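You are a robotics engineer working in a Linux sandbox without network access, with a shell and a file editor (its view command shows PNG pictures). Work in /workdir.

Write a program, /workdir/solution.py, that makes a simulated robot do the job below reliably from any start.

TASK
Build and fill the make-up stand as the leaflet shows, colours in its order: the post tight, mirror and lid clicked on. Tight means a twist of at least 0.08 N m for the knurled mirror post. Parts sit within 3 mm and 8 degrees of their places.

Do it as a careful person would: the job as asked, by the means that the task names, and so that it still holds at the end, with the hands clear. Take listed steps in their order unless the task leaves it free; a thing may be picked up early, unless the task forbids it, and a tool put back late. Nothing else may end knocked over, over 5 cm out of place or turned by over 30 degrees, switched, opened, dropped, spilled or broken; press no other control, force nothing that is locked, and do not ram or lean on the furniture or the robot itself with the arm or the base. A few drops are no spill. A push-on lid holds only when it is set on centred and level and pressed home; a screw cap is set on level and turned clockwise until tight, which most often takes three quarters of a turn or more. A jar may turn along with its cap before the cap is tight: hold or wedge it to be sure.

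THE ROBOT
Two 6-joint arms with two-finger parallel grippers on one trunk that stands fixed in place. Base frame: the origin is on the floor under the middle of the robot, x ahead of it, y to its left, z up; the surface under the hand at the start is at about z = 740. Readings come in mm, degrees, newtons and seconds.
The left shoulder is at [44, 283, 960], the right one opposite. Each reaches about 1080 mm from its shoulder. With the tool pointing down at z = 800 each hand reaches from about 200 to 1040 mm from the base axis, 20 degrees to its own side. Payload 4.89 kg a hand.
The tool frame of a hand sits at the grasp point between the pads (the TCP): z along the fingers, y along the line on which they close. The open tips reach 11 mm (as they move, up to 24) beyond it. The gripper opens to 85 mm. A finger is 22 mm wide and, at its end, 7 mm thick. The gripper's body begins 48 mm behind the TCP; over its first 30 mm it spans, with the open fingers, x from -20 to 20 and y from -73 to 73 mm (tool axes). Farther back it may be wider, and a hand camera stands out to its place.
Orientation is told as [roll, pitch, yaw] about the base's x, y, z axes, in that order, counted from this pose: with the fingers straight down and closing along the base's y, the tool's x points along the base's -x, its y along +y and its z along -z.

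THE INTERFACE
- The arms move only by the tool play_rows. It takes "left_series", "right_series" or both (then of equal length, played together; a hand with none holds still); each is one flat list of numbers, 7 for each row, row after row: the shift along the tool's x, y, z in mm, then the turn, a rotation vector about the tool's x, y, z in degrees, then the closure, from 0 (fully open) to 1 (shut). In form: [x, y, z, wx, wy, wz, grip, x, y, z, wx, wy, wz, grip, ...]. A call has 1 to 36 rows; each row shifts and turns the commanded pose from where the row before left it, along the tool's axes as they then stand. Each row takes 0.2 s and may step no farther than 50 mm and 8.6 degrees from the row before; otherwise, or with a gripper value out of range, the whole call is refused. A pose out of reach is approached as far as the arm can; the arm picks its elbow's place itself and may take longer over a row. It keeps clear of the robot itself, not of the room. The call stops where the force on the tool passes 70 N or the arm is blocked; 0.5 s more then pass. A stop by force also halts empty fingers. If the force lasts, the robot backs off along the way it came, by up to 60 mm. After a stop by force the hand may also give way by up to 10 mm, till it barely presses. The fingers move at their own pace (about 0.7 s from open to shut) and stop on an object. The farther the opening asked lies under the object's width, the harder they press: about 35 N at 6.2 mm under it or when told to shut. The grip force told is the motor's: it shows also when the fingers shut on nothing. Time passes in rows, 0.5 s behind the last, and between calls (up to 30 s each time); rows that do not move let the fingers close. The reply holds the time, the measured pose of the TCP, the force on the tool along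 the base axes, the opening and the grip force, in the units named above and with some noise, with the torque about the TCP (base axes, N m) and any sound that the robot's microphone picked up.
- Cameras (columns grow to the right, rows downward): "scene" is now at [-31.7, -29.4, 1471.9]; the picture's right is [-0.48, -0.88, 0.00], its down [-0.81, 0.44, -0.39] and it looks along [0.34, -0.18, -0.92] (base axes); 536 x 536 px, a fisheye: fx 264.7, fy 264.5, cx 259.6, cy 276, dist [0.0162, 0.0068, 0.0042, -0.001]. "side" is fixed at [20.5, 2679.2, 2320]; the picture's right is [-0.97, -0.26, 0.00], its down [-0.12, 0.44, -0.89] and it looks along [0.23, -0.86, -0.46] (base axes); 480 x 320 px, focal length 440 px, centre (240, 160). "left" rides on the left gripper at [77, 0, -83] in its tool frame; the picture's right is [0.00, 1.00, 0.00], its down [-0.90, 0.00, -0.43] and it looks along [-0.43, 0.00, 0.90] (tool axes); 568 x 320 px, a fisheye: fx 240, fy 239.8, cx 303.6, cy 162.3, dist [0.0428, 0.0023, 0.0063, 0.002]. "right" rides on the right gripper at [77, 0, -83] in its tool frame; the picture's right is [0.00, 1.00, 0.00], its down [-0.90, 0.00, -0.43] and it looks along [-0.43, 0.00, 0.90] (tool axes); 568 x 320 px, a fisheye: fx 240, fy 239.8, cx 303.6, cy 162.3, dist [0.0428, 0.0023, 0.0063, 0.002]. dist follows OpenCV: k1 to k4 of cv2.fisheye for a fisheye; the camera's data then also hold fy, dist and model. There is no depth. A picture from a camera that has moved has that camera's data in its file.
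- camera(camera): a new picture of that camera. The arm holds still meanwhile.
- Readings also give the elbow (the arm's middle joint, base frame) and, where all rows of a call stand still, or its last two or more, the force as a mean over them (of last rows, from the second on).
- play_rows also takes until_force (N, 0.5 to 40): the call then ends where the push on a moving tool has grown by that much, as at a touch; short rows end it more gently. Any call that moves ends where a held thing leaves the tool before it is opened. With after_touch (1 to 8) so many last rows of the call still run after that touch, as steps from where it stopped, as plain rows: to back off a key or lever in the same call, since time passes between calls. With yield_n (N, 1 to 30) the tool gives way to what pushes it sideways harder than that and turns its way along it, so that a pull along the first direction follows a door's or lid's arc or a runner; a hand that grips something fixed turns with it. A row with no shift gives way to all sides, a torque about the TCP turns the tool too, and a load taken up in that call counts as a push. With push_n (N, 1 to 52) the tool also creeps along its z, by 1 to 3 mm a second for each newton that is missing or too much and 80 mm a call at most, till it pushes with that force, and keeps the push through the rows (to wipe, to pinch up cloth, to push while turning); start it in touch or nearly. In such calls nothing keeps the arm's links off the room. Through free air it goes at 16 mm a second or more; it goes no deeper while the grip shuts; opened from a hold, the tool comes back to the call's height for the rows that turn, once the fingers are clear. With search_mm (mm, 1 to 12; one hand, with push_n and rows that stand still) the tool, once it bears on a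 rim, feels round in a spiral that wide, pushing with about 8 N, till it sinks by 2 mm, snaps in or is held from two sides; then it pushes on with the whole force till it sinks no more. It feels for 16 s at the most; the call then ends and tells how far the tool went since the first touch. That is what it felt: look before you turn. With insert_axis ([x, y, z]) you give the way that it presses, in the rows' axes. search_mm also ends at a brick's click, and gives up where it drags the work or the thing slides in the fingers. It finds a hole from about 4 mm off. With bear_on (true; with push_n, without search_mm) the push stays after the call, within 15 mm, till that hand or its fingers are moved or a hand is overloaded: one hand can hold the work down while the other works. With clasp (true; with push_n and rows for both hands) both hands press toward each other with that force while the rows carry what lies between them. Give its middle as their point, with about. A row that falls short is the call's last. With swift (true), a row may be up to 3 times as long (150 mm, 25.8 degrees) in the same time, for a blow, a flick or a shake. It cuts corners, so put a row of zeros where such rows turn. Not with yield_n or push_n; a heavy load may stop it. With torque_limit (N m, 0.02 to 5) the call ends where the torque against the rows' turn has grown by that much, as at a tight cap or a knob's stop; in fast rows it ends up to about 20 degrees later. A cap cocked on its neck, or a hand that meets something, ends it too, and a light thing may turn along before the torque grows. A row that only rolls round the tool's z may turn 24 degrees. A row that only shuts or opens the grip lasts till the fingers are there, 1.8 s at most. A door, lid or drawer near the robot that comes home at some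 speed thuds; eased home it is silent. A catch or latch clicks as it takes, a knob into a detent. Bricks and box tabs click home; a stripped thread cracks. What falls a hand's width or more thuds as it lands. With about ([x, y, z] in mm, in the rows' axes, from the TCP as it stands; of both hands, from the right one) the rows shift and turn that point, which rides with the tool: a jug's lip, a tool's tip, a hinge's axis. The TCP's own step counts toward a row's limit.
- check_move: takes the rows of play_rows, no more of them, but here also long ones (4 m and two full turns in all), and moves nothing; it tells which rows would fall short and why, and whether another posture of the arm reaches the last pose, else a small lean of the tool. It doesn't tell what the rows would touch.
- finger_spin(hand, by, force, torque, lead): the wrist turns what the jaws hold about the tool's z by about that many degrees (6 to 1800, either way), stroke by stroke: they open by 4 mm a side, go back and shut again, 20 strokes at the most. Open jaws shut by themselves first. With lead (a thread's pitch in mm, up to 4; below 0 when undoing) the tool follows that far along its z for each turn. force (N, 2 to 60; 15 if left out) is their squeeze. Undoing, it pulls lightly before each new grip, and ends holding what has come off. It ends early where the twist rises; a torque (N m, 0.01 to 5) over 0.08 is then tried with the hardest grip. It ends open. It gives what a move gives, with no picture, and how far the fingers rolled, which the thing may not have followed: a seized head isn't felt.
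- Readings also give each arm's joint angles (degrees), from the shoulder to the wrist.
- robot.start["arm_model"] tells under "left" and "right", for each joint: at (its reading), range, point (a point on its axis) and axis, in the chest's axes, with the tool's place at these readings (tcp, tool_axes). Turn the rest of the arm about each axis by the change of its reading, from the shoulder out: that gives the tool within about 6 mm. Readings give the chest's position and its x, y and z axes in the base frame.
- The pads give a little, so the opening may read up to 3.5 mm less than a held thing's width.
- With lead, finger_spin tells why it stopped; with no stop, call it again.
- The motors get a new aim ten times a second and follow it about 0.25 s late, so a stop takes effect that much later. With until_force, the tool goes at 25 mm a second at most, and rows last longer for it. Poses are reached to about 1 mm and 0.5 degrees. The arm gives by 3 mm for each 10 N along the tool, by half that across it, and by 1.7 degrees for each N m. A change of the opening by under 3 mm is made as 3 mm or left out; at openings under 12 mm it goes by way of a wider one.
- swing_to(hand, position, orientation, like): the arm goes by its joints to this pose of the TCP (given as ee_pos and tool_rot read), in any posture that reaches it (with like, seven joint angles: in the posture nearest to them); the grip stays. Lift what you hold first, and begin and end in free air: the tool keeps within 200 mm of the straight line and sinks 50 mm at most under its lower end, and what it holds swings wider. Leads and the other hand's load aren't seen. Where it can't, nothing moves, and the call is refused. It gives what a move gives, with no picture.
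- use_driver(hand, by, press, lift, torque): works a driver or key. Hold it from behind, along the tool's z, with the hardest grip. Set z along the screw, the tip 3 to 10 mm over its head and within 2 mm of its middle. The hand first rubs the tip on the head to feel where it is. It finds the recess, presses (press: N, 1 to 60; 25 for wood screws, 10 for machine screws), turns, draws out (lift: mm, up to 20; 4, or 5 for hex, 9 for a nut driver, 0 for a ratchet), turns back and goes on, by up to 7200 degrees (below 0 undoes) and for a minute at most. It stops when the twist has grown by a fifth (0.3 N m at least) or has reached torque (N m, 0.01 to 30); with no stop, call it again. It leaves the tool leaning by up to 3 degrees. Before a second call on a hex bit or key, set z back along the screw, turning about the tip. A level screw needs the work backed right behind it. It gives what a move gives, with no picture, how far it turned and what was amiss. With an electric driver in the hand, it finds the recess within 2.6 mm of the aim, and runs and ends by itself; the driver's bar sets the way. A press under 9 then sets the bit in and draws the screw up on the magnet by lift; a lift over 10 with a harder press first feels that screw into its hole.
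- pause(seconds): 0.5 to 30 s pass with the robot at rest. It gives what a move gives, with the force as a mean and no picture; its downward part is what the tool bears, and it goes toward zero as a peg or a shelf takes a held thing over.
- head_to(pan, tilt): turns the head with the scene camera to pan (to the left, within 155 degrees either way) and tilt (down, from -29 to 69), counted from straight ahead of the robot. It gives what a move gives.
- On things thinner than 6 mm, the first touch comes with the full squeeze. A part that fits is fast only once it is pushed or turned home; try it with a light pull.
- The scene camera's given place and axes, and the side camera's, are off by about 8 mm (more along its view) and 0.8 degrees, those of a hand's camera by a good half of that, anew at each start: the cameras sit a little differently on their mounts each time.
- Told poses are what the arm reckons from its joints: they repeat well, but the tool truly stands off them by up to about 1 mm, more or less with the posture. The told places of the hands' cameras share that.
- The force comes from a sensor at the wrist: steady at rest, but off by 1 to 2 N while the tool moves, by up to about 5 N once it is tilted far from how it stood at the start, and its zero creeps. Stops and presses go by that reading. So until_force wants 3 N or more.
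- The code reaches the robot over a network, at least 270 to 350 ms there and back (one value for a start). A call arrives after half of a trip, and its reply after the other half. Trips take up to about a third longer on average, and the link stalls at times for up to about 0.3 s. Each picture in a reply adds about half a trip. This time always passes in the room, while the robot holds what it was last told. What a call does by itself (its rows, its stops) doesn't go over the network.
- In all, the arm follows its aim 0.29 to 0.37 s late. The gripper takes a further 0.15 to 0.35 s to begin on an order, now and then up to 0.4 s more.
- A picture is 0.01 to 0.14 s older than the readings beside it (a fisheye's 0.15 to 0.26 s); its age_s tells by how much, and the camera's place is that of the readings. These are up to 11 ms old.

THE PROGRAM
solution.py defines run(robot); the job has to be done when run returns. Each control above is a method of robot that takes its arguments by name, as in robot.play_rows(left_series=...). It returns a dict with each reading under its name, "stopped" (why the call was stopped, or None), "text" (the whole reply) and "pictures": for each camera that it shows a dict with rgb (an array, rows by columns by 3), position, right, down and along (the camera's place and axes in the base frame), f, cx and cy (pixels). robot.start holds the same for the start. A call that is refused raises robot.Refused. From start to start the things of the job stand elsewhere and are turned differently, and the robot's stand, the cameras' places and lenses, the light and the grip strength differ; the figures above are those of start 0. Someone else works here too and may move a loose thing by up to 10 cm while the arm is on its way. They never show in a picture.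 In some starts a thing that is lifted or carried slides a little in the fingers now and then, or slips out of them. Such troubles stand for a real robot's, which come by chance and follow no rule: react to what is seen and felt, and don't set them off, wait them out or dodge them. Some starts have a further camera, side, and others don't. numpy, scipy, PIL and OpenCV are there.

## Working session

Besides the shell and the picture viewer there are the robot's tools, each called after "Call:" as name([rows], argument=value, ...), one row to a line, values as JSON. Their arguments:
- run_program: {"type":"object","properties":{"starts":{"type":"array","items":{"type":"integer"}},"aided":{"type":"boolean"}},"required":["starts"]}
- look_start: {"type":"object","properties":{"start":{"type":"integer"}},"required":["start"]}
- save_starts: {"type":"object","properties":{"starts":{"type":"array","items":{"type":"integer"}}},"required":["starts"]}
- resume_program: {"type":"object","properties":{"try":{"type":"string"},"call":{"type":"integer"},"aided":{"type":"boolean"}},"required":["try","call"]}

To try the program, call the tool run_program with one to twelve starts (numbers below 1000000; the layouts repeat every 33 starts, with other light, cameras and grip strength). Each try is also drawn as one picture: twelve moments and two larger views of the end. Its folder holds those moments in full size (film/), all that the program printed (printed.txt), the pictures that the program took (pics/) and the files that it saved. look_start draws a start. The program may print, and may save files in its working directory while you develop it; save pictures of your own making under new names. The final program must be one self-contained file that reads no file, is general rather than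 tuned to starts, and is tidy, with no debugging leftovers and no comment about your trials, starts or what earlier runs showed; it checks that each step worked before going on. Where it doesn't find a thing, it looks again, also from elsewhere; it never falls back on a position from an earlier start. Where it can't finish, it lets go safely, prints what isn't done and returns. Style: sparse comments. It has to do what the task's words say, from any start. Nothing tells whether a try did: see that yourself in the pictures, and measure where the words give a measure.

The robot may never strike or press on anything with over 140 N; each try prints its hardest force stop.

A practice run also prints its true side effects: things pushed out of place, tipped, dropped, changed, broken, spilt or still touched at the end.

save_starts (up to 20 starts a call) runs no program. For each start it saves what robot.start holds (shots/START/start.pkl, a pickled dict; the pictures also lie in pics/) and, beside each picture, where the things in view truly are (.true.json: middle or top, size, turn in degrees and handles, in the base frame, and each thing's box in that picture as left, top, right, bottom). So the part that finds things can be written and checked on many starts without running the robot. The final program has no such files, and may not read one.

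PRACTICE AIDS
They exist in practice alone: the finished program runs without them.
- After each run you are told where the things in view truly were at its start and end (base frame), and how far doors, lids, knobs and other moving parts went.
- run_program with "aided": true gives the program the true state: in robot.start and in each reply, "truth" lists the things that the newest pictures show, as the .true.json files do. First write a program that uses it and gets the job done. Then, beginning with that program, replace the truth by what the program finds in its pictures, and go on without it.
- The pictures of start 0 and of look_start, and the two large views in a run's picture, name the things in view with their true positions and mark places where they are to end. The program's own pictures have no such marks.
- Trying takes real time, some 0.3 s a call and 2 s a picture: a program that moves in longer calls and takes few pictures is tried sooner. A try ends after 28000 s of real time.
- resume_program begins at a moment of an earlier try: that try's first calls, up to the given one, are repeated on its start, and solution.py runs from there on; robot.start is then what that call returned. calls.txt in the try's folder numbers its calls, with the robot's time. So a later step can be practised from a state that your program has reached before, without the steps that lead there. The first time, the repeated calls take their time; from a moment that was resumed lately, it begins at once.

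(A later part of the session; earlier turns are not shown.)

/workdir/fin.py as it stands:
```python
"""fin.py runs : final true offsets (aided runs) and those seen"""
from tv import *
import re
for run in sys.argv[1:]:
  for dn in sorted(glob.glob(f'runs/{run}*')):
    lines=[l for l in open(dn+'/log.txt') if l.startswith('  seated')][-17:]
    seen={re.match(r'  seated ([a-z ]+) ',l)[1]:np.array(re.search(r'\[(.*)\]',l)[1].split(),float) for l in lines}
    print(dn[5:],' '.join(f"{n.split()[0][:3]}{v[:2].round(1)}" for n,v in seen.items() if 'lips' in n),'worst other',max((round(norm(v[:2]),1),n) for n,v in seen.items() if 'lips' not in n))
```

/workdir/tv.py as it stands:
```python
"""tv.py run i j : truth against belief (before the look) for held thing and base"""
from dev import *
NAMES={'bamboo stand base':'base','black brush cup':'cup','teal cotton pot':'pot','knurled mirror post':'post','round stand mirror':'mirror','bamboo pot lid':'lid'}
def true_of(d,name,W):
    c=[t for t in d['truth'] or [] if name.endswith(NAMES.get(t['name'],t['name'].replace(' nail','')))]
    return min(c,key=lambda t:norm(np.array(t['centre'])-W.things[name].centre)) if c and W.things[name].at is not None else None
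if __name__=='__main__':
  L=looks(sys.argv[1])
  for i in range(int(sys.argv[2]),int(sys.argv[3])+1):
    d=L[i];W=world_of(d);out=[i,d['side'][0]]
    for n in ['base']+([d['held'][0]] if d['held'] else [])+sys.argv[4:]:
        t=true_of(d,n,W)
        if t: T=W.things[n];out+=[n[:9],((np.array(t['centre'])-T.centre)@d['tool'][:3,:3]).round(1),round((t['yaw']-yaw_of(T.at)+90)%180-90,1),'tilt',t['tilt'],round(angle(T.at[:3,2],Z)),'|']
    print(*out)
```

```bash
cd /workdir && export OMP_NUM_THREADS=1; cat allfake.sh; python fake.py q 0 7 2>&1 | tail -25 | cut -c1-200; sed -n 645,670p solution.py; sed -n 1905,1945p solution.py
```

```text
cd /workdir; (python fake.py q $(seq ${1:-0} 2 ${2:-32}) > /tmp/f0.txt 2>&1 &  python fake.py q $(seq $((${1:-0}+1)) 2 ${2:-32}) > /tmp/f1.txt 2>&1; wait); cat /tmp/f0.txt /tmp/f1.txt | sort -n | sed 's/array//g; s/set()//' | cut -c1-230
Traceback (most recent call last):
  File "/workdir/fake.py", line 51, in <module>
    try: J.build();res='ok'
         ~~~~~~~^^
  File "<string>", line 2228, in build
  File "<string>", line 2196, in persist
  File "<string>", line 1926, in take_stock
  File "<string>", line 658, in __init__
AttributeError: 'int' object has no attribute 'cells'
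        table, things = batched(lambda part: self.lift(points, part), poses, 400).T
        return shifted(poses, np.maximum(table, things - sink)[:, None] * Z)


class Table:
    """The part of the table top on which things can stand."""
    DEPTH = 543

    def __init__(self, views):
        xs, ys = np.arange(400, 950, 5.0), np.arange(-900, 900, 5.0)
        cells = np.stack(np.meshgrid(xs, ys, TABLE, indexing="ij"), -1)[:, :, 0]
        votes, count = np.zeros(cells.shape[:2]), np.full(cells.shape[:2], 0.01)
        for view in views:
            (u, v), rgb = view.cells(cells), view.sample(view.project(cells))
            votes += (np.ptp(rgb, axis=-1) < 0.07) * np.minimum(rgb.min(-1), 1) ** 2 * ~view.hidden[v, u]
            count += ~view.hidden[v, u]

        def rise(profile):
            return np.convolve(np.pad(profile, 8, "edge"), np.repeat([1, -1], 8), "valid")[:-1]
        plain = votes / count
        self.front = xs[rise(plain[:, np.abs(ys) < 450].mean(1))[:60].argmax()]
        across = rise(plain[xs > self.front + 20].mean(0))
        self.right, self.left = ys[(across * (ys < -400)).argmax()], ys[(across * (ys > 400)).argmin()]

    def margin(self, points):
        x, y = points[..., 0], points[..., 1]
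            raise Trouble(f"the {thing.name} does not click on")

    def screw(self, arm):
        arm.held = None
        for _ in range(3):
            arm.call("finger_spin", hand=arm.side, by=1300, force=20, torque=TWIST, lead=PITCH)
            if "torque asked for" in arm.reading["text"]:
                return
        raise Trouble("the post does not get tight")


# ---------------------------------------------------------------- the job

class Job(Worker):
    def __init__(self, robot):
        super().__init__(robot)
        self.seats, self.rack_home = {}, None

    def take_stock(self):
        """Finds everything, reads the leaflet and measures the cameras."""
        world, views = self.world, self.survey()
        world.table = Table(views)
        for carrier in world.base, world.rack:
            if world.locate(carrier, views) < FOUND:
                self.find(carrier)
            world.calibrate(views, (8, 5, 3, 2))
        for thing in world.things.values():
            if thing.at is None and world.locate(thing, views) < FOUND:
                thing.at = None
        world.calibrate(views, (4, 3, 2))
        log("table", world.table.__dict__)  #D
        orders = world.read_leaflet(views)
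        for thing in world.things.values():
            if thing.at is None:
                self.find(thing)
        for arm in self.arms[::-1]:
            self.calibrate(arm)
        self.lay_out(orders)

    def lay_out(self, orders):
        """The parts' places, in the order of the leaflet's steps."""
```

```bash
cd /workdir && cat fake.py | head -120
```

```text
"""Kinematic stand-in for the robot: checks planning on all layouts without pictures."""
import dev
from dev import *
import traceback
class Fake:
    class Refused(Exception): pass
    def __init__(s):
        s.T={'left':tool_pose((607,222,1090)),'right':tool_pose((657,-242,1006))};s.w={'left':85.,'right':85.};s.t=0;s.start=s.reply();s.job=None
    def reply(s,stopped=None):
        r={'time_s':round(s.t,1),'stopped':stopped,'text':'heard: snap\ntorque asked for'}
        for h in SIDES:
            r[h+'_ee_pos']=s.T[h][:3,3].copy();r[h+'_tool_rot']=Rotation.from_matrix(s.T[h][:3,:3]@DOWN).as_euler('xyz',degrees=True);r[h+'_width']=s.w[h];r[h+'_force']=[0,0,0];r[h+'_mean force']=[0,0,0]
        return r
    def play_rows(s,**k):
        for h in SIDES:
            if h+'_series' in k:
                R=np.reshape(k[h+'_series'],(-1,7))
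                assert len(R)<=36
                for r in R:
                    if norm(r[:3])>50 or norm(r[3:6])>8.6 and (norm(r[3:5])>1e-6 or abs(r[5])>24): raise s.Refused(str(r))
                    s.T[h]=s.T[h]@pose(r[:3],rot(r[3:6]));s.t+=.2
                    a=[a for a in s.job.arms if a.side==h][0]
                    if a.spare(s.T[h][None])[0]<0: print('OUT OF REACH',h,s.T[h][:3,3])
                o=85*(1-R[-1,6]);s.w[h]=o if o>=s.w[h] or len(R)>1 and not a.held else (s.w[h] if a.held else max(o+7 if o>0 else s.w[h]-14,0))
        s.t+=.9
        return s.reply('touch' if k.get('until_force')==4 else None)
    def finger_spin(s,**k): return s.reply()
def fake_job(n,rng=None):
    f=Fake();J=Job(f);f.job=J;W=J.world;rng=np.random.default_rng(n)
    T={t.name:t for t in true_things(n)}
    W.table=Table.__new__(Table);W.table.front,W.table.left,W.table.right=567,650,-650
    W.put(W.base,T['base'].at);W.put(W.rack,T['rack'].at)
    W.fixtures=[Thing('leaflet',LEAFLET,pose((1075,-60,740),rot(-90*Z)@rot(60*X))),Thing("carton", CARTON, standing(1115, 0))]
    for t in truth(n):
        if 'post' in t['name']:
            p=W.things['post'];a=rot(rng.uniform(0,360)*Z)@rot(98*X);p.at=Floor([]).settle(p.shape.skin(2)[0],pose(np.array(t['centre'])-a@p.shape.centre,a)[None])[0]
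    for k,t in W.things.items():
        if t.at is None and k in T: t.at=T[k].at
    for t in W.things.values():
        while t.at is None:
            p=np.array([rng.uniform(640,1000),rng.uniform(-520,300),750])
            if min(o.distance(p[None])[0] for o in W.scene()+W.fixtures)>55: t.at=standing(*p[:2])
    J.lay_out({r:HUES for r in ROWS});J.track=lambda *a:0;J.touch_down=lambda arm,home,force=4:(arm.go(home,step=1.2),0)[1];J.sight=lambda *a:0;W.refine=lambda *a:1;J.find=lambda t,*a:setattr(t,"at",t.taken_from) if t.at is None else 0;J.review_carriers=J.review_parts=lambda *a:0;J.slot_in=lambda arm,goal,c:arm.go(goal@arm.grasp,step=.2);J.sits=lambda *a:True;J.inspect=lambda:0
    for a in J.arms: a.look=lambda:0
    return f,J
if __name__=='__main__':
    L=[]
    for n in map(int,sys.argv[2:]):
        dev.log=(lambda *a:print(*a) if not str(a[0]).startswith(('  ','{')) and len(a)>1 else 0) if sys.argv[1]=='v' else (lambda *a:L.append(a))
        L.clear();f,J=fake_job(n);t0=time.time()
        try: J.build();res='ok'
        except Trouble as e: res=str(e)
        print(n,res,'sim',round(f.t),'cpu',round(time.time()-t0),'picks',sum(a[0]=='pick' for a in L),[a[1:] for a in L if a[0]=='site' and a[3] is not None and (np.any(a[3][0]) or a[3][1])],{str(a[1]) for a in L if a[0]=='TROUBLE'},flush=True)
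```

```bash
cd /workdir && export OMP_NUM_THREADS=1; sed -i 's/J.inspect=lambda:0/J.inspect=lambda *a:0;J.take_stock=lambda:0/' fake.py; python fake.py q 0 7 2>&1 | tail -5 | cut -c1-200; sed -n 2180,2262p solution.py
```

```text
0 ok sim 822 cpu 41 picks 19 [('base', 18.9, (array([-60., -15.]), -15), [])] set()
7 ok sim 826 cpu 68 picks 20 [('base', 33.2, (array([-120.,   45.]), 45), ['cup'])] set()
                return
        if racked or not self.restage(thing, self.fitters(thing), goal.at):
            self.clear_around(thing)

    def persist(self, step, finished=None):
        """Repeats a step, whatever goes wrong in it, till it runs through or, if there is a test, till that is passed."""
        for arm in self.arms:
            arm.barred = []
        troubles = collections.Counter()
        for _ in range(30):
            if finished and finished():
                return
            try:
                for arm in self.arms:
                    if arm.upset is not None:
                        self.reassess(arm)
                step()
                if not finished:
                    return
            except Exception as trouble:
                log("TROUBLE", trouble if isinstance(trouble, Trouble) else "BUG " + __import__("traceback").format_exc())  #D
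                self.misses += not isinstance(trouble, Moved)
                self.withdraw()
                troubles[str(trouble)] += 1
                if troubles[str(trouble)] >= getattr(trouble, "patience", 3):
                    raise
        raise Trouble("a step keeps failing")

    def withdraw(self):
        for arm in self.arms:
            if arm.aim[2, 3] < TABLE + 200:
                with contextlib.suppress(Trouble):
                    arm.back_off(30)

    def inspect(self, kinds=("mirror", "cup", "pot", "lid", *ROWS)):
        """Looks once more at the parts that count as done. Without the long divider, nothing after it counts."""
        world, base = self.world, self.world.base
        views = self.look_round(apply(base.at, (0, FRAME_Y, 0)), 900)
        if views:
            world.refine(base, views)
        for thing in self.seats:
            if kind(thing) in kinds and thing not in self.undone():
                self.approve(thing, views)
        if world.things["long divider"] in self.undone():
            world.carrier = {thing: carrier for thing, carrier in world.carrier.items() if carrier is not base}

    def build(self):
        world = self.world
        self.persist(self.take_stock)
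        self.persist(self.arrange)
        for _ in range(3):
            for part in self.seats:
                self.persist(lambda: self.advance(self.undone()[0]), lambda: part not in self.undone())
            self.persist(self.inspect)
            if not self.undone():
                break
        if self.rack_home is not None:
            self.persist(lambda: self.slide(world.rack, self.rack_home),
                         lambda: mismatch(world.rack, world.rack.at, self.rack_home)[0] < 15)

    def leave(self):
        """Sets down whatever is still held and takes the hands away."""
        for arm in self.arms:
            with contextlib.suppress(Trouble):
                if arm.held:
                    self.put_down(arm)
            with contextlib.suppress(Trouble):
                if arm.held:
                    arm.go(shifted(arm.aim, -250 * Z), step=4, until_force=4)
                    arm.release(arm.width + LEAVE_GAP)
                    arm.back_off(60)
                arm.park()


def run(robot):
    job = Job(robot)
    try:
        job.build()
    except Exception as trouble:
        print("Stopped:", trouble)
    job.leave()
    if job.undone() or not job.seats:
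        print("Not done:", ", ".join(thing.name for thing in job.undone()) or "the whole stand")
```

Call:
run_program(starts=[2030,2047,2053,2051,2031,2100,2115,2087,2108,168], aided=true)

```text
start 2030: the program ran to its end; ended at 1979 s after 668 calls; force stops 0; side effects: none; picture: runs/036_start2030/film.png
truly, at the start (base frame, mm): bamboo stand base middle [859.0, 135.0, 755.0], turned -91.0 degrees; long divider middle [955.0, 385.0, 763.0], turned -90.0 degrees; short divider middle [910.0, 425.0, 763.0], turned -90.0 degrees; short divider middle [865.0, 425.0, 763.0], turned -90.0 degrees; short divider middle [822.0, 425.0, 763.0], turned -90.0 degrees; black brush cup middle [668.0, 205.0, 783.0], turned 116.0 degrees; teal cotton pot middle [984.0, 48.0, 768.0], turned 13.0 degrees; red lipstick middle [712.0, -350.0, 776.0], turned 30.0 degrees; red nail polish middle [737.0, 177.0, 776.0], turned -33.0 degrees; orange lipstick middle [705.0, 10.0, 776.0], turned -99.0 degrees; orange nail polish middle [1039.0, -138.0, 776.0], turned 147.0 degrees; pink lipstick middle [976.0, -287.0, 776.0], turned -70.0 degrees; pink nail polish middle [915.0, -79.0, 776.0], turned -75.0 degrees; purple lipstick middle [710.0, -173.0, 776.0], turned 106.0 degrees; purple nail polish middle [785.0, -158.0, 776.0], turned -84.0 degrees; knurled mirror post middle [865.0, 563.0, 751.0], turned 153.0 degrees
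truly, at the end (base frame, mm): bamboo stand base middle [856.0, 137.0, 755.0], turned -90.0 degrees; long divider middle [826.0, 137.0, 769.0], turned -90.0 degrees; short divider middle [826.0, 137.0, 769.0], turned 180.0 degrees; short divider middle [827.0, 173.0, 769.0], turned 180.0 degrees; short divider middle [826.0, 101.0, 769.0], turned 180.0 degrees; black brush cup middle [896.0, 244.0, 796.0], turned 75.0 degrees; teal cotton pot middle [895.0, 29.0, 781.0], turned 77.0 degrees; red lipstick middle [808.0, 190.0, 790.0], turned 61.0 degrees; red nail polish middle [844.0, 191.0, 790.0], turned -30.0 degrees; orange lipstick middle [809.0, 155.0, 790.0], turned -124.0 degrees; orange nail polish middle [844.0, 154.0, 790.0], turned 167.0 degrees; pink lipstick middle [809.0, 118.0, 790.0], turned -18.0 degrees; pink nail polish middle [844.0, 118.0, 790.0], turned -41.0 degrees; purple lipstick middle [808.0, 83.0, 790.0], turned 98.0 degrees; purple nail polish middle [844.0, 82.0, 790.0], turned -39.0 degrees; knurled mirror post middle [906.0, 137.0, 791.0], turned 117.0 degrees

start 2047: the program ran to its end; ended at 1881 s after 624 calls; force stops 0; side effects: none; picture: runs/036_start2047/film.png
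truly, at the start (base frame, mm): bamboo stand base middle [872.0, 82.0, 755.0], turned 11.0 degrees; long divider middle [970.0, 368.0, 763.0], turned -83.0 degrees; short divider middle [921.0, 403.0, 763.0], turned -83.0 degrees; short divider middle [876.0, 397.0, 763.0], turned -83.0 degrees; short divider middle [834.0, 393.0, 763.0], turned -83.0 degrees; black brush cup middle [701.0, 473.0, 783.0], turned 2.0 degrees; teal cotton pot middle [1045.0, -118.0, 768.0], turned -66.0 degrees; red lipstick middle [627.0, 30.0, 776.0], turned 145.0 degrees; red nail polish middle [677.0, -121.0, 776.0], turned -133.0 degrees; orange lipstick middle [772.0, -366.0, 776.0], turned 96.0 degrees; orange nail polish middle [638.0, -204.0, 776.0], turned 161.0 degrees; pink lipstick middle [906.0, -87.0, 776.0], turned 48.0 degrees; pink nail polish middle [735.0, -300.0, 776.0], turned -103.0 degrees; purple lipstick middle [672.0, 150.0, 776.0], turned 92.0 degrees; purple nail polish middle [664.0, -65.0, 776.0], turned -86.0 degrees; knurled mirror post middle [650.0, 215.0, 751.0], turned 84.0 degrees
truly, at the end (base frame, mm): bamboo stand base middle [812.0, 80.0, 755.0], turned 26.0 degrees; long divider middle [825.0, 54.0, 769.0], turned 26.0 degrees; short divider middle [826.0, 54.0, 769.0], turned -64.0 degrees; short divider middle [793.0, 38.0, 769.0], turned -64.0 degrees; short divider middle [858.0, 69.0, 769.0], turned -64.0 degrees; black brush cup middle [697.0, 69.0, 796.0], turned -13.0 degrees; teal cotton pot middle [892.0, 163.0, 781.0], turned -36.0 degrees; red lipstick middle [786.0, 13.0, 790.0], turned -154.0 degrees; red nail polish middle [769.0, 48.0, 790.0], turned -27.0 degrees; orange lipstick middle [817.0, 29.0, 790.0], turned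 79.0 degrees; orange nail polish middle [801.0, 62.0, 790.0], turned -97.0 degrees; pink lipstick middle [850.0, 46.0, 790.0], turned 90.0 degrees; pink nail polish middle [834.0, 77.0, 790.0], turned -24.0 degrees; purple lipstick middle [882.0, 60.0, 790.0], turned 19.0 degrees; purple nail polish middle [866.0, 93.0, 790.0], turned -138.0 degrees; knurled mirror post middle [791.0, 126.0, 791.0], turned 22.0 degrees

start 2053: the program ran to its end; ended at 2344 s after 815 calls; force stops 0; side effects: none; picture: runs/036_start2053/film.png
truly, at the start (base frame, mm): bamboo stand base middle [939.0, -90.0, 755.0], turned -104.0 degrees; long divider middle [936.0, 247.0, 763.0], turned -72.0 degrees; short divider middle [881.0, 271.0, 763.0], turned -72.0 degrees; short divider middle [838.0, 257.0, 763.0], turned -72.0 degrees; short divider middle [798.0, 243.0, 763.0], turned -72.0 degrees; black brush cup middle [774.0, -24.0, 783.0], turned -135.0 degrees; teal cotton pot middle [706.0, -332.0, 768.0], turned -102.0 degrees; red lipstick middle [823.0, -501.0, 776.0], turned 146.0 degrees; red nail polish middle [929.0, -306.0, 776.0], turned -95.0 degrees; orange lipstick middle [801.0, -228.0, 776.0], turned -109.0 degrees; orange nail polish middle [709.0, -179.0, 776.0], turned 59.0 degrees; pink lipstick middle [665.0, -262.0, 776.0], turned -45.0 degrees; pink nail polish middle [766.0, -149.0, 776.0], turned 117.0 degrees; purple lipstick middle [725.0, -542.0, 776.0], turned 27.0 degrees; purple nail polish middle [674.0, -504.0, 776.0], turned -35.0 degrees; knurled mirror post middle [604.0, -180.0, 751.0], turned -147.0 degrees
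truly, at the end (base frame, mm): bamboo stand base middle [817.0, -43.0, 755.0], turned -58.0 degrees; long divider middle [791.0, -58.0, 769.0], turned -58.0 degrees; short divider middle [792.0, -58.0, 769.0], turned 32.0 degrees; short divider middle [773.0, -28.0, 769.0], turned 32.0 degrees; short divider middle [810.0, -89.0, 769.0], turned 31.0 degrees; black brush cup middle [794.0, 70.0, 796.0], turned -133.0 degrees; teal cotton pot middle [908.0, -113.0, 781.0], turned -131.0 degrees; red lipstick middle [748.0, -22.0, 790.0], turned -176.0 degrees; red nail polish middle [779.0, -3.0, 790.0], turned -65.0 degrees; orange lipstick middle [767.0, -52.0, 790.0], turned -130.0 degrees; orange nail polish middle [797.0, -34.0, 790.0], turned 85.0 degrees; pink lipstick middle [786.0, -83.0, 790.0], turned -60.0 degrees; pink nail polish middle [816.0, -65.0, 790.0], turned 141.0 degrees; purple lipstick middle [804.0, -113.0, 790.0], turned 22.0 degrees; purple nail polish middle [836.0, -95.0, 790.0], turned 83.0 degrees; knurled mirror post middle [859.0, -16.0, 791.0], turned 177.0 degrees

start 2051: the program ran to its end; ended at 1671 s after 559 calls; force stops 0; side effects: none; picture: runs/036_start2051/film.png
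truly, at the start (base frame, mm): bamboo stand base middle [762.0, 194.0, 755.0], turned -3.0 degrees; long divider middle [962.0, 385.0, 763.0], turned -105.0 degrees; short divider middle [928.0, 435.0, 763.0], turned -105.0 degrees; short divider middle [885.0, 446.0, 763.0], turned -105.0 degrees; short divider middle [843.0, 457.0, 763.0], turned -105.0 degrees; black brush cup middle [739.0, 360.0, 783.0], turned -16.0 degrees; teal cotton pot middle [970.0, 175.0, 768.0], turned 55.0 degrees; red lipstick middle [709.0, -226.0, 776.0], turned 146.0 degrees; red nail polish middle [946.0, -161.0, 776.0], turned -60.0 degrees; orange lipstick middle [661.0, -362.0, 776.0], turned 96.0 degrees; orange nail polish middle [822.0, -236.0, 776.0], turned -117.0 degrees; pink lipstick middle [655.0, -268.0, 776.0], turned -171.0 degrees; pink nail polish middle [815.0, -331.0, 776.0], turned 4.0 degrees; purple lipstick middle [750.0, -309.0, 776.0], turned 152.0 degrees; purple nail polish middle [956.0, -85.0, 776.0], turned 160.0 degrees; knurled mirror post middle [702.0, 5.0, 751.0], turned 131.0 degrees
truly, at the end (base frame, mm): bamboo stand base middle [756.0, 188.0, 755.0], turned -3.0 degrees; long divider middle [755.0, 159.0, 769.0], turned 177.0 degrees; short divider middle [755.0, 159.0, 769.0], turned -93.0 degrees; short divider middle [719.0, 161.0, 769.0], turned -93.0 degrees; short divider middle [791.0, 157.0, 769.0], turned -93.0 degrees; black brush cup middle [651.0, 234.0, 796.0], turned -29.0 degrees; teal cotton pot middle [867.0, 223.0, 781.0], turned 161.0 degrees; red lipstick middle [699.0, 143.0, 790.0], turned -161.0 degrees; red nail polish middle [702.0, 178.0, 790.0], turned 3.0 degrees; orange lipstick middle [735.0, 141.0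, 790.0], turned 148.0 degrees; orange nail polish middle [738.0, 177.0, 790.0], turned -64.0 degrees; pink lipstick middle [771.0, 139.0, 790.0], turned -129.0 degrees; pink nail polish middle [774.0, 174.0, 790.0], turned 96.0 degrees; purple lipstick middle [808.0, 138.0, 790.0], turned -178.0 degrees; purple nail polish middle [809.0, 172.0, 790.0], turned 177.0 degrees; knurled mirror post middle [759.0, 238.0, 791.0], turned 158.0 degrees

start 2031: the program ran to its end; ended at 1890 s after 609 calls; force stops 0; side effects: none; picture: runs/036_start2031/film.png
truly, at the start (base frame, mm): bamboo stand base middle [834.0, 75.0, 755.0], turned 83.0 degrees; long divider middle [949.0, 366.0, 763.0], turned -99.0 degrees; short divider middle [911.0, 413.0, 763.0], turned -99.0 degrees; short divider middle [866.0, 420.0, 763.0], turned -99.0 degrees; short divider middle [824.0, 426.0, 763.0], turned -99.0 degrees; black brush cup middle [715.0, 348.0, 783.0], turned 110.0 degrees; teal cotton pot middle [627.0, 5.0, 768.0], turned -86.0 degrees; red lipstick middle [755.0, -300.0, 776.0], turned 72.0 degrees; red nail polish middle [797.0, -145.0, 776.0], turned -137.0 degrees; orange lipstick middle [872.0, -179.0, 776.0], turned 100.0 degrees; orange nail polish middle [649.0, -358.0, 776.0], turned -8.0 degrees; pink lipstick middle [757.0, -349.0, 776.0], turned -76.0 degrees; pink nail polish middle [698.0, 229.0, 776.0], turned 132.0 degrees; purple lipstick middle [897.0, -289.0, 776.0], turned 15.0 degrees; purple nail polish middle [669.0, -78.0, 776.0], turned 179.0 degrees; knurled mirror post middle [621.0, 215.0, 751.0], turned 142.0 degrees
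truly, at the end (base frame, mm): bamboo stand base middle [826.0, 75.0, 755.0], turned 82.0 degrees; long divider middle [855.0, 71.0, 769.0], turned -98.0 degrees; short divider middle [855.0, 71.0, 769.0], turned 172.0 degrees; short divider middle [851.0, 35.0, 769.0], turned 172.0 degrees; short divider middle [860.0, 106.0, 769.0], turned 173.0 degrees; black brush cup middle [771.0, -27.0, 796.0], turned 51.0 degrees; teal cotton pot middle [800.0, 187.0, 781.0], turned -120.0 degrees; red lipstick middle [864.0, 15.0, 790.0], turned -143.0 degrees; red nail polish middle [830.0, 20.0, 790.0], turned -146.0 degrees; orange lipstick middle [871.0, 50.0, 790.0], turned 172.0 degrees; orange nail polish middle [836.0, 56.0, 790.0], turned -83.0 degrees; pink lipstick middle [875.0, 86.0, 790.0], turned 5.0 degrees; pink nail polish middle [839.0, 91.0, 790.0], turned -26.0 degrees; purple lipstick middle [879.0, 120.0, 790.0], turned 90.0 degrees; purple nail polish middle [843.0, 125.0, 790.0], turned 81.0 degrees; knurled mirror post middle [776.0, 81.0, 791.0], turned 93.0 degrees

start 2100: the program ran to its end; ended at 2430 s after 819 calls; force stops 0; side effects: none; picture: runs/036_start2100/film.png
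truly, at the start (base frame, mm): bamboo stand base middle [770.0, -175.0, 755.0], turned -175.0 degrees; long divider middle [872.0, 232.0, 763.0], turned -88.0 degrees; short divider middle [826.0, 270.0, 763.0], turned -88.0 degrees; short divider middle [781.0, 268.0, 763.0], turned -88.0 degrees; short divider middle [738.0, 267.0, 763.0], turned -88.0 degrees; black brush cup middle [624.0, 174.0, 783.0], turned 118.0 degrees; teal cotton pot middle [813.0, -504.0, 768.0], turned -32.0 degrees; red lipstick middle [716.0, -337.0, 776.0], turned -118.0 degrees; red nail polish middle [1005.0, -248.0, 776.0], turned -69.0 degrees; orange lipstick middle [701.0, -382.0, 776.0], turned -168.0 degrees; orange nail polish middle [966.0, -307.0, 776.0], turned -98.0 degrees; pink lipstick middle [650.0, -505.0, 776.0], turned -49.0 degrees; pink nail polish middle [622.0, -321.0, 776.0], turned -174.0 degrees; purple lipstick middle [853.0, -384.0, 776.0], turned 77.0 degrees; purple nail polish middle [977.0, -527.0, 776.0], turned 148.0 degrees; knurled mirror post middle [851.0, 3.0, 751.0], turned 145.0 degrees
truly, at the end (base frame, mm): bamboo stand base middle [767.0, -171.0, 755.0], turned -174.0 degrees; long divider middle [764.0, -141.0, 769.0], turned 6.0 degrees; short divider middle [764.0, -141.0, 769.0], turned -84.0 degrees; short divider middle [800.0, -137.0, 769.0], turned 96.0 degrees; short divider middle [728.0, -145.0, 769.0], turned -85.0 degrees; black brush cup middle [878.0, -200.0, 796.0], turned 128.0 degrees; teal cotton pot middle [664.0, -221.0, 781.0], turned -35.0 degrees; red nail polish middle [819.0, -153.0, 790.0], turned -129.0 degrees; orange lipstick middle [780.0, -121.0, 790.0], turned 162.0 degrees; orange nail polish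 middle [782.0, -157.0, 790.0], turned -133.0 degrees; pink lipstick middle [744.0, -125.0, 790.0], turned -68.0 degrees; pink nail polish middle [747.0, -160.0, 790.0], turned 101.0 degrees; purple lipstick middle [708.0, -128.0, 790.0], turned 139.0 degrees; purple nail polish middle [711.0, -164.0, 790.0], turned 160.0 degrees; knurled mirror post middle [772.0, -220.0, 791.0], turned 92.0 degrees; round stand mirror middle [772.0, -220.0, 868.0], turned 6.0 degrees

start 2115: the program ran to its end; ended at 1876 s after 637 calls; force stops 0; side effects: none; picture: runs/036_start2115/film.png
truly, at the start (base frame, mm): bamboo stand base middle [813.0, 169.0, 755.0], turned -178.0 degrees; long divider middle [1003.0, 386.0, 763.0], turned -76.0 degrees; short divider middle [950.0, 414.0, 763.0], turned -76.0 degrees; short divider middle [906.0, 403.0, 763.0], turned -76.0 degrees; short divider middle [864.0, 393.0, 763.0], turned -76.0 degrees; black brush cup middle [649.0, 351.0, 783.0], turned -174.0 degrees; teal cotton pot middle [1044.0, -193.0, 768.0], turned 66.0 degrees; red lipstick middle [922.0, -312.0, 776.0], turned 131.0 degrees; red nail polish middle [808.0, -171.0, 776.0], turned -54.0 degrees; orange lipstick middle [733.0, 30.0, 776.0], turned 60.0 degrees; orange nail polish middle [790.0, -264.0, 776.0], turned 11.0 degrees; pink lipstick middle [851.0, -410.0, 776.0], turned -62.0 degrees; pink nail polish middle [682.0, -274.0, 776.0], turned 65.0 degrees; purple lipstick middle [671.0, -57.0, 776.0], turned 176.0 degrees; purple nail polish middle [886.0, -128.0, 776.0], turned 56.0 degrees; knurled mirror post middle [612.0, 84.0, 751.0], turned 146.0 degrees
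truly, at the end (base frame, mm): bamboo stand base middle [806.0, 176.0, 755.0], turned -178.0 degrees; long divider middle [806.0, 205.0, 769.0], turned 2.0 degrees; short divider middle [806.0, 205.0, 769.0], turned -88.0 degrees; short divider middle [842.0, 206.0, 769.0], turned -89.0 degrees; short divider middle [770.0, 204.0, 769.0], turned -88.0 degrees; black brush cup middle [915.0, 139.0, 796.0], turned 152.0 degrees; teal cotton pot middle [699.0, 133.0, 781.0], turned 78.0 degrees; red lipstick middle [858.0, 225.0, 790.0], turned 72.0 degrees; red nail polish middle [860.0, 190.0, 790.0], turned -73.0 degrees; orange lipstick middle [823.0, 224.0, 790.0], turned 34.0 degrees; orange nail polish middle [823.0, 188.0, 790.0], turned -3.0 degrees; pink lipstick middle [786.0, 222.0, 790.0], turned -14.0 degrees; pink nail polish middle [788.0, 188.0, 790.0], turned 66.0 degrees; purple lipstick middle [751.0, 223.0, 790.0], turned 163.0 degrees; purple nail polish middle [752.0, 186.0, 790.0], turned 33.0 degrees; knurled mirror post middle [808.0, 126.0, 791.0], turned 146.0 degrees

start 2087: the program ran to its end; ended at 2394 s after 824 calls; force stops 0; side effects: none; picture: runs/036_start2087/film.png
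truly, at the start (base frame, mm): bamboo stand base middle [852.0, 97.0, 755.0], turned 37.0 degrees; long divider middle [890.0, 405.0, 763.0], turned -94.0 degrees; short divider middle [847.0, 447.0, 763.0], turned -94.0 degrees; short divider middle [802.0, 450.0, 763.0], turned -94.0 degrees; short divider middle [759.0, 453.0, 763.0], turned -94.0 degrees; black brush cup middle [661.0, 311.0, 783.0], turned 63.0 degrees; teal cotton pot middle [894.0, -247.0, 768.0], turned 8.0 degrees; red lipstick middle [658.0, -118.0, 776.0], turned 68.0 degrees; red nail polish middle [911.0, -368.0, 776.0], turned -89.0 degrees; orange lipstick middle [656.0, 146.0, 776.0], turned 47.0 degrees; orange nail polish middle [796.0, -125.0, 776.0], turned 173.0 degrees; pink lipstick middle [727.0, -316.0, 776.0], turned -107.0 degrees; pink nail polish middle [962.0, -80.0, 776.0], turned 94.0 degrees; purple lipstick middle [730.0, -270.0, 776.0], turned -115.0 degrees; purple nail polish middle [606.0, -46.0, 776.0], turned -122.0 degrees; knurled mirror post middle [1046.0, 343.0, 751.0], turned 73.0 degrees
truly, at the end (base frame, mm): bamboo stand base middle [845.0, 104.0, 755.0], turned 37.0 degrees; long divider middle [863.0, 81.0, 769.0], turned -143.0 degrees; short divider middle [863.0, 81.0, 769.0], turned 127.0 degrees; short divider middle [834.0, 59.0, 769.0], turned 127.0 degrees; short divider middle [892.0, 102.0, 769.0], turned 127.0 degrees; black brush cup middle [734.0, 71.0, 796.0], turned 75.0 degrees; teal cotton pot middle [906.0, 201.0, 781.0], turned 26.0 degrees; red lipstick middle [830.0, 34.0, 790.0], turned 65.0 degrees; red nail polish middle [809.0, 63.0, 790.0], turned -120.0 degrees; orange lipstick middle [859.0, 55.0, 790.0], turned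 56.0 degrees; orange nail polish middle [838.0, 84.0, 790.0], turned -111.0 degrees; pink lipstick middle [888.0, 77.0, 790.0], turned -129.0 degrees; pink nail polish middle [866.0, 104.0, 790.0], turned 149.0 degrees; purple lipstick middle [917.0, 98.0, 790.0], turned -40.0 degrees; purple nail polish middle [895.0, 128.0, 790.0], turned -150.0 degrees; knurled mirror post middle [815.0, 144.0, 791.0], turned 151.0 degrees

start 2108: the program ran to its end; ended at 1887 s after 642 calls; force stops 0; side effects: none; picture: runs/036_start2108/film.png
truly, at the start (base frame, mm): bamboo stand base middle [879.0, 106.0, 755.0], turned 163.0 degrees; long divider middle [885.0, 369.0, 763.0], turned -100.0 degrees; short divider middle [848.0, 416.0, 763.0], turned -100.0 degrees; short divider middle [803.0, 424.0, 763.0], turned -100.0 degrees; short divider middle [761.0, 431.0, 763.0], turned -100.0 degrees; black brush cup middle [642.0, 335.0, 783.0], turned -163.0 degrees; teal cotton pot middle [685.0, -56.0, 768.0], turned -16.0 degrees; red lipstick middle [732.0, -297.0, 776.0], turned 152.0 degrees; red nail polish middle [692.0, -201.0, 776.0], turned 60.0 degrees; orange lipstick middle [757.0, -204.0, 776.0], turned 115.0 degrees; orange nail polish middle [953.0, -256.0, 776.0], turned 13.0 degrees; pink lipstick middle [786.0, -66.0, 776.0], turned -111.0 degrees; pink nail polish middle [621.0, -275.0, 776.0], turned -130.0 degrees; purple lipstick middle [890.0, -133.0, 776.0], turned -71.0 degrees; purple nail polish middle [665.0, 94.0, 776.0], turned -42.0 degrees; knurled mirror post middle [668.0, 445.0, 751.0], turned 177.0 degrees
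truly, at the end (base frame, mm): bamboo stand base middle [835.0, 102.0, 755.0], turned -167.0 degrees; long divider middle [828.0, 131.0, 769.0], turned -167.0 degrees; short divider middle [828.0, 131.0, 769.0], turned -77.0 degrees; short divider middle [863.0, 139.0, 769.0], turned -77.0 degrees; short divider middle [793.0, 123.0, 769.0], turned -77.0 degrees; black brush cup middle [948.0, 87.0, 796.0], turned 171.0 degrees; teal cotton pot middle [738.0, 39.0, 781.0], turned -4.0 degrees; red lipstick middle [875.0, 162.0, 790.0], turned 139.0 degrees; red nail polish middle [883.0, 126.0, 790.0], turned 37.0 degrees; orange lipstick middle [840.0, 153.0, 790.0], turned 122.0 degrees; orange nail polish middle [848.0, 118.0, 790.0], turned -1.0 degrees; pink lipstick middle [806.0, 145.0, 790.0], turned -115.0 degrees; pink nail polish middle [814.0, 111.0, 790.0], turned -171.0 degrees; purple lipstick middle [772.0, 138.0, 790.0], turned -27.0 degrees; purple nail polish middle [780.0, 102.0, 790.0], turned -43.0 degrees; knurled mirror post middle [846.0, 54.0, 791.0], turned 158.0 degrees

start 168: the program ran to its end; ended at 1935 s after 670 calls; force stops 0; side effects: none; picture: runs/036_start168/film.png
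truly, at the start (base frame, mm): bamboo stand base middle [813.0, 169.0, 755.0], turned -178.0 degrees; long divider middle [1003.0, 386.0, 763.0], turned -76.0 degrees; short divider middle [950.0, 414.0, 763.0], turned -76.0 degrees; short divider middle [906.0, 403.0, 763.0], turned -76.0 degrees; short divider middle [864.0, 393.0, 763.0], turned -76.0 degrees; black brush cup middle [649.0, 351.0, 783.0], turned -174.0 degrees; teal cotton pot middle [1044.0, -193.0, 768.0], turned 66.0 degrees; red lipstick middle [922.0, -312.0, 776.0], turned 131.0 degrees; red nail polish middle [808.0, -171.0, 776.0], turned -54.0 degrees; orange lipstick middle [733.0, 30.0, 776.0], turned 60.0 degrees; orange nail polish middle [790.0, -264.0, 776.0], turned 11.0 degrees; pink lipstick middle [851.0, -410.0, 776.0], turned -62.0 degrees; pink nail polish middle [682.0, -274.0, 776.0], turned 65.0 degrees; purple lipstick middle [671.0, -57.0, 776.0], turned 176.0 degrees; purple nail polish middle [886.0, -128.0, 776.0], turned 56.0 degrees; knurled mirror post middle [612.0, 84.0, 751.0], turned 146.0 degrees
truly, at the end (base frame, mm): bamboo stand base middle [809.0, 175.0, 755.0], turned -178.0 degrees; long divider middle [808.0, 204.0, 769.0], turned 2.0 degrees; short divider middle [808.0, 204.0, 769.0], turned -88.0 degrees; short divider middle [844.0, 206.0, 769.0], turned -88.0 degrees; short divider middle [772.0, 203.0, 769.0], turned -88.0 degrees; black brush cup middle [918.0, 139.0, 796.0], turned 148.0 degrees; teal cotton pot middle [703.0, 131.0, 781.0], turned 68.0 degrees; red lipstick middle [861.0, 225.0, 790.0], turned 103.0 degrees; red nail polish middle [862.0, 189.0, 790.0], turned -76.0 degrees; orange lipstick middle [825.0, 223.0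, 790.0], turned 36.0 degrees; orange nail polish middle [826.0, 188.0, 790.0], turned 3.0 degrees; pink lipstick middle [790.0, 222.0, 790.0], turned -14.0 degrees; pink nail polish middle [790.0, 187.0, 790.0], turned 62.0 degrees; purple lipstick middle [753.0, 221.0, 790.0], turned 166.0 degrees; purple nail polish middle [755.0, 185.0, 790.0], turned 16.0 degrees; knurled mirror post middle [811.0, 125.0, 791.0], turned 146.0 degrees
```

```bash
cd /workdir; ls runs | tail -15; for d in runs/036_*; do echo "== $d: $(cat $d/printed.txt | cut -c1-200 | head -5)"; grep -h "TROUBLE\|^drag\|knocked" $d/log.txt | cut -c1-160; done; export OMP_NUM_THREADS=1; python fin.py 036 2>&1 | cut -c1-220 | tail -30
```

```text
029_start123
029_start168
029_start175
029_start182
029_start183
036_start168
036_start2030
036_start2031
036_start2047
036_start2051
036_start2053
036_start2087
036_start2100
036_start2108
036_start2115
== runs/036_start168: 
TROUBLE the long divider is not where it was
TROUBLE the purple polish slipped out of the fingers
== runs/036_start2030: 
TROUBLE the third short divider does not go in
TROUBLE the right hand has no room there
== runs/036_start2031: 
TROUBLE the red lipstick is not where it was
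knocked pot -0.4278340793147301
== runs/036_start2047: 
TROUBLE the cup is not where it was
== runs/036_start2051: 
== runs/036_start2053: 
TROUBLE the second short divider does not go in
TROUBLE the third short divider does not bear on the frame
TROUBLE the mirror does not click on
== runs/036_start2087: 
TROUBLE the second short divider does not bear on the frame
TROUBLE the second short divider does not bear on the frame
TROUBLE the third short divider does not bear on the frame
== runs/036_start2100: 
TROUBLE the second short divider slipped out of the fingers
TROUBLE the second short divider does not bear on the frame
TROUBLE the second short divider does not bear on the frame
TROUBLE the second short divider slipped out of the fingers
== runs/036_start2108: 
TROUBLE the mirror does not click on
TROUBLE the pink polish is not where it was
== runs/036_start2115: 
036_start168 red[0.3 0.5] ora[-0.4  0.4] pin[-0.7  0. ] pur[ 0.4 -0. ] worst other (1.4, 'orange polish')
036_start2030 red[0.6 0.8] ora[0.1 0.3] pin[0.9 0.9] pur[-0.3 -0.2] worst other (1.2, 'mirror')
036_start2031 red[0.5 1.9] ora[-0.1  0.3] pin[-0.7  0.9] pur[-2.5  1. ] worst other (1.6, 'purple polish')
036_start2047 red[ 0.4 -1.3] ora[-0.4  0.3] pin[1.1 0.3] pur[-0.8 -0.2] worst other (1.3, 'red polish')
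036_start2051 red[-0.6 -0.2] ora[-0.9  0.1] pin[-0.6 -0.2] pur[-0.2  1. ] worst other (1.3, 'mirror')
036_start2053 red[0.3 0.6] ora[-0.1  0.4] pin[ 0.5 -0.2] pur[-0.8  0.8] worst other (1.4, 'purple polish')
036_start2087 red[-0.   0.1] ora[-0.1  0.8] pin[0.  0.2] pur[-0.  -0.3] worst other (1.3, 'pink polish')
036_start2100 red[ 0.2 -0.4] ora[0.  0.3] pin[0.4 0.2] pur[-0.  -0.1] worst other (1.1, 'orange polish')
036_start2108 red[ 1.4 -0.6] ora[ 0.5 -0.6] pin[-0.2 -0.4] pur[-0.6 -0.6] worst other (1.7, 'orange polish')
036_start2115 red[0.5 0.8] ora[0.1 0.4] pin[0.5 0.8] pur[-0.5 -0.7] worst other (1.2, 'pot')
```

View /workdir/runs/036_start2100/film.png

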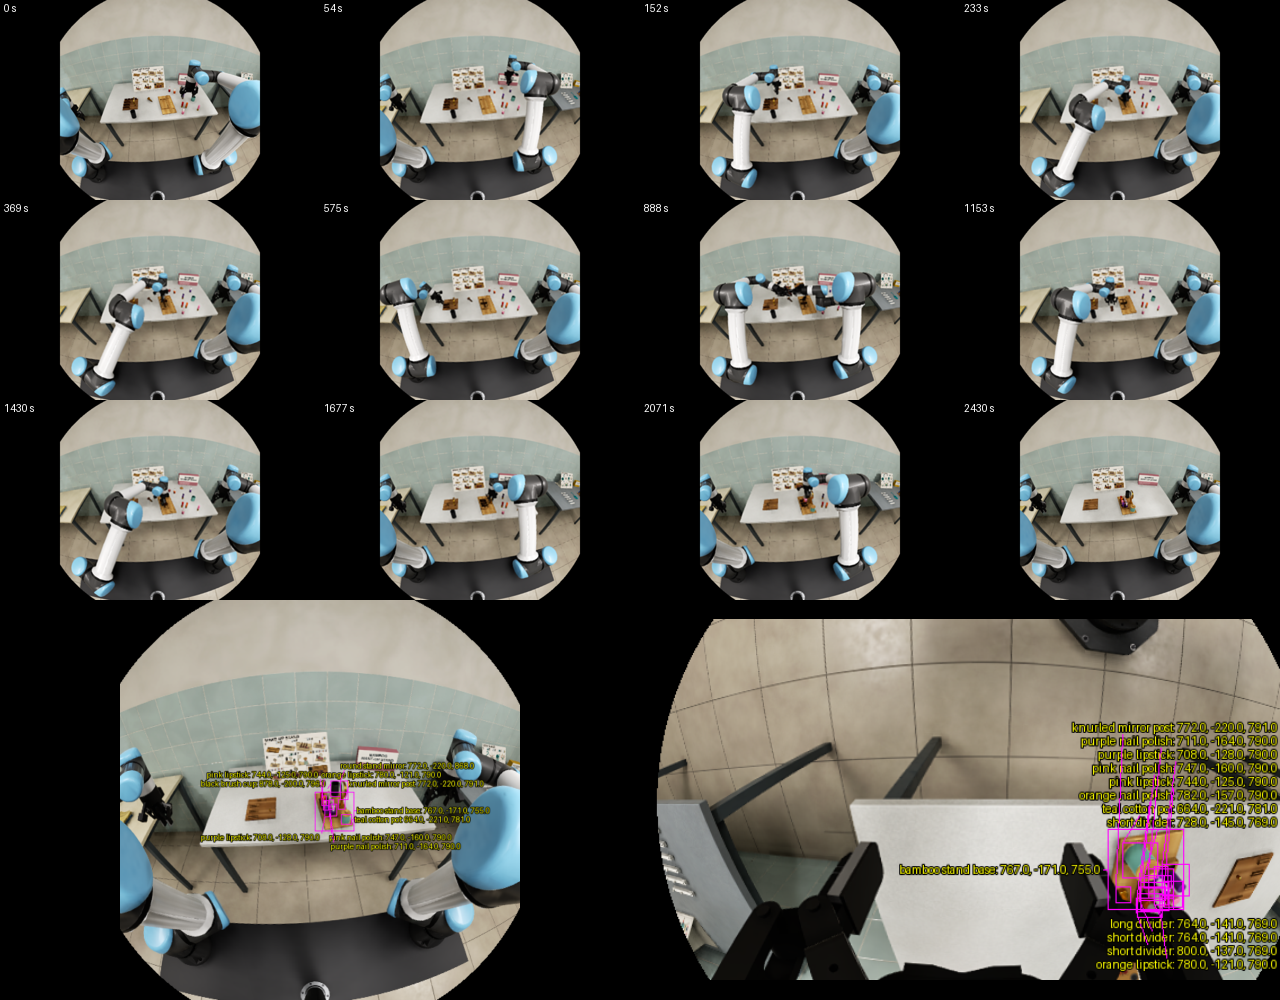

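```bash
cd /workdir; grep -n "does not bear" -B22 -A3 src/f_job.py | cut -c1-170; for s in 2087; do grep -n "TROUBLE" runs/036_start$s/log.txt; done; cat /tmp/f.sh
```

```text
306-        near, far, along, across, *widths = (np.interp(rows, np.cumsum(counts), column) for column in columns)
307-        stir, sway, swing = (width * np.sin(2 * np.pi * rows / period) for width, period in zip(widths, (12, 14, 17)))
308-        shifts = np.c_[end * (along + stir), across + sway + swing / 2, FRAME_DEPTH + (near + far) / 2]
309-        turns = np.degrees(end * np.c_[0 * rows, far - near, -swing] / (2 * half))
310-        if arm.play(goal @ pose(shifts, rot(turns)) @ arm.grasp, until_force=18):
311-            raise Trouble(f"the {arm.held.name} does not go in")
312-        log("  wiped", stations[-1][1:3], (inv(arm.aim) @ arm.at)[:3, 3] * (-end, 1, -1), arm.force @ arm.at[:3, :3] * (-end, 1, -1), end * (np.array(arm.reading[arm.
313-
314-    def slot_in(self, arm, goal, crossing):
315-        """Levels a divider on the frame beside its grooves, then eases it in: near end, far end, middle."""
316-        if crossing:
317-            self.wipe(arm, goal, [(0, 21, 21, 0, 0, 0, 0, 0), (6, 18, 18, 0, 8, 2.6, 0, 0), (42, 10, 10, 0, 8, 2.6, 0, 0),
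318-                                  (24, 7, 7, 0, 8, 0.3, 0, 0)])
319-        else:
320-            self.wipe(arm, goal, [(0, 7, 7, 0, 0, 0, 0, 0), (6, 7, 7, 0, 8, 0, 0, 0)])
321-        level = goal @ pose(FRAME_DEPTH * Z) @ arm.grasp
322-        self.touch_down(arm, level)
323-        arm.go(shifted(arm.aim, -8.5 * Z), step=1)
324-        slid = (arm.at - level)[2, 3]
325-        log("  lowered", np.array([0, 0, -slid]), arm.force)  #D
326-        arm.go(shifted(arm.aim, ((arm.at - arm.aim)[2, 3] + 2) * Z), step=3)
327-        if not -3.5 < slid < 9:
328:            raise Trouble(f"the {arm.held.name} does not bear on the frame")
329-        arm.grasp, play = pose(slid * Z) @ arm.grasp, 2.5 if crossing else 3.4
330-        self.wipe(arm, goal, [(0, 2, 2, 0, 8, 0, 0, 0), (10, 1.5, 5, 0, 0, 0, 0, 0), (3, 1.5, 5, 0, 0, 0, 2, 0),
331-                              (18, 0.5, 5, -2.4, 0, 0, 2, 0), (32, -2.5, 3, -play, 0, 0, 2, 0),
177:TROUBLE the second short divider does not bear on the frame
225:TROUBLE the second short divider does not bear on the frame
306:TROUBLE the third short divider does not bear on the frame
f() { awk -v a=$2 -v n=$3 'NR>=a && !/^   rate|mouth|settle|resync/ {print; if(++c>=n) exit}' runs/${R:-022}_start$1/log.txt | sed "s/; the commanded pose.*//; s/\['stopped in row//; s/(.* hand): //; s/  */ /g" | cut -c1-135; echo; }
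```

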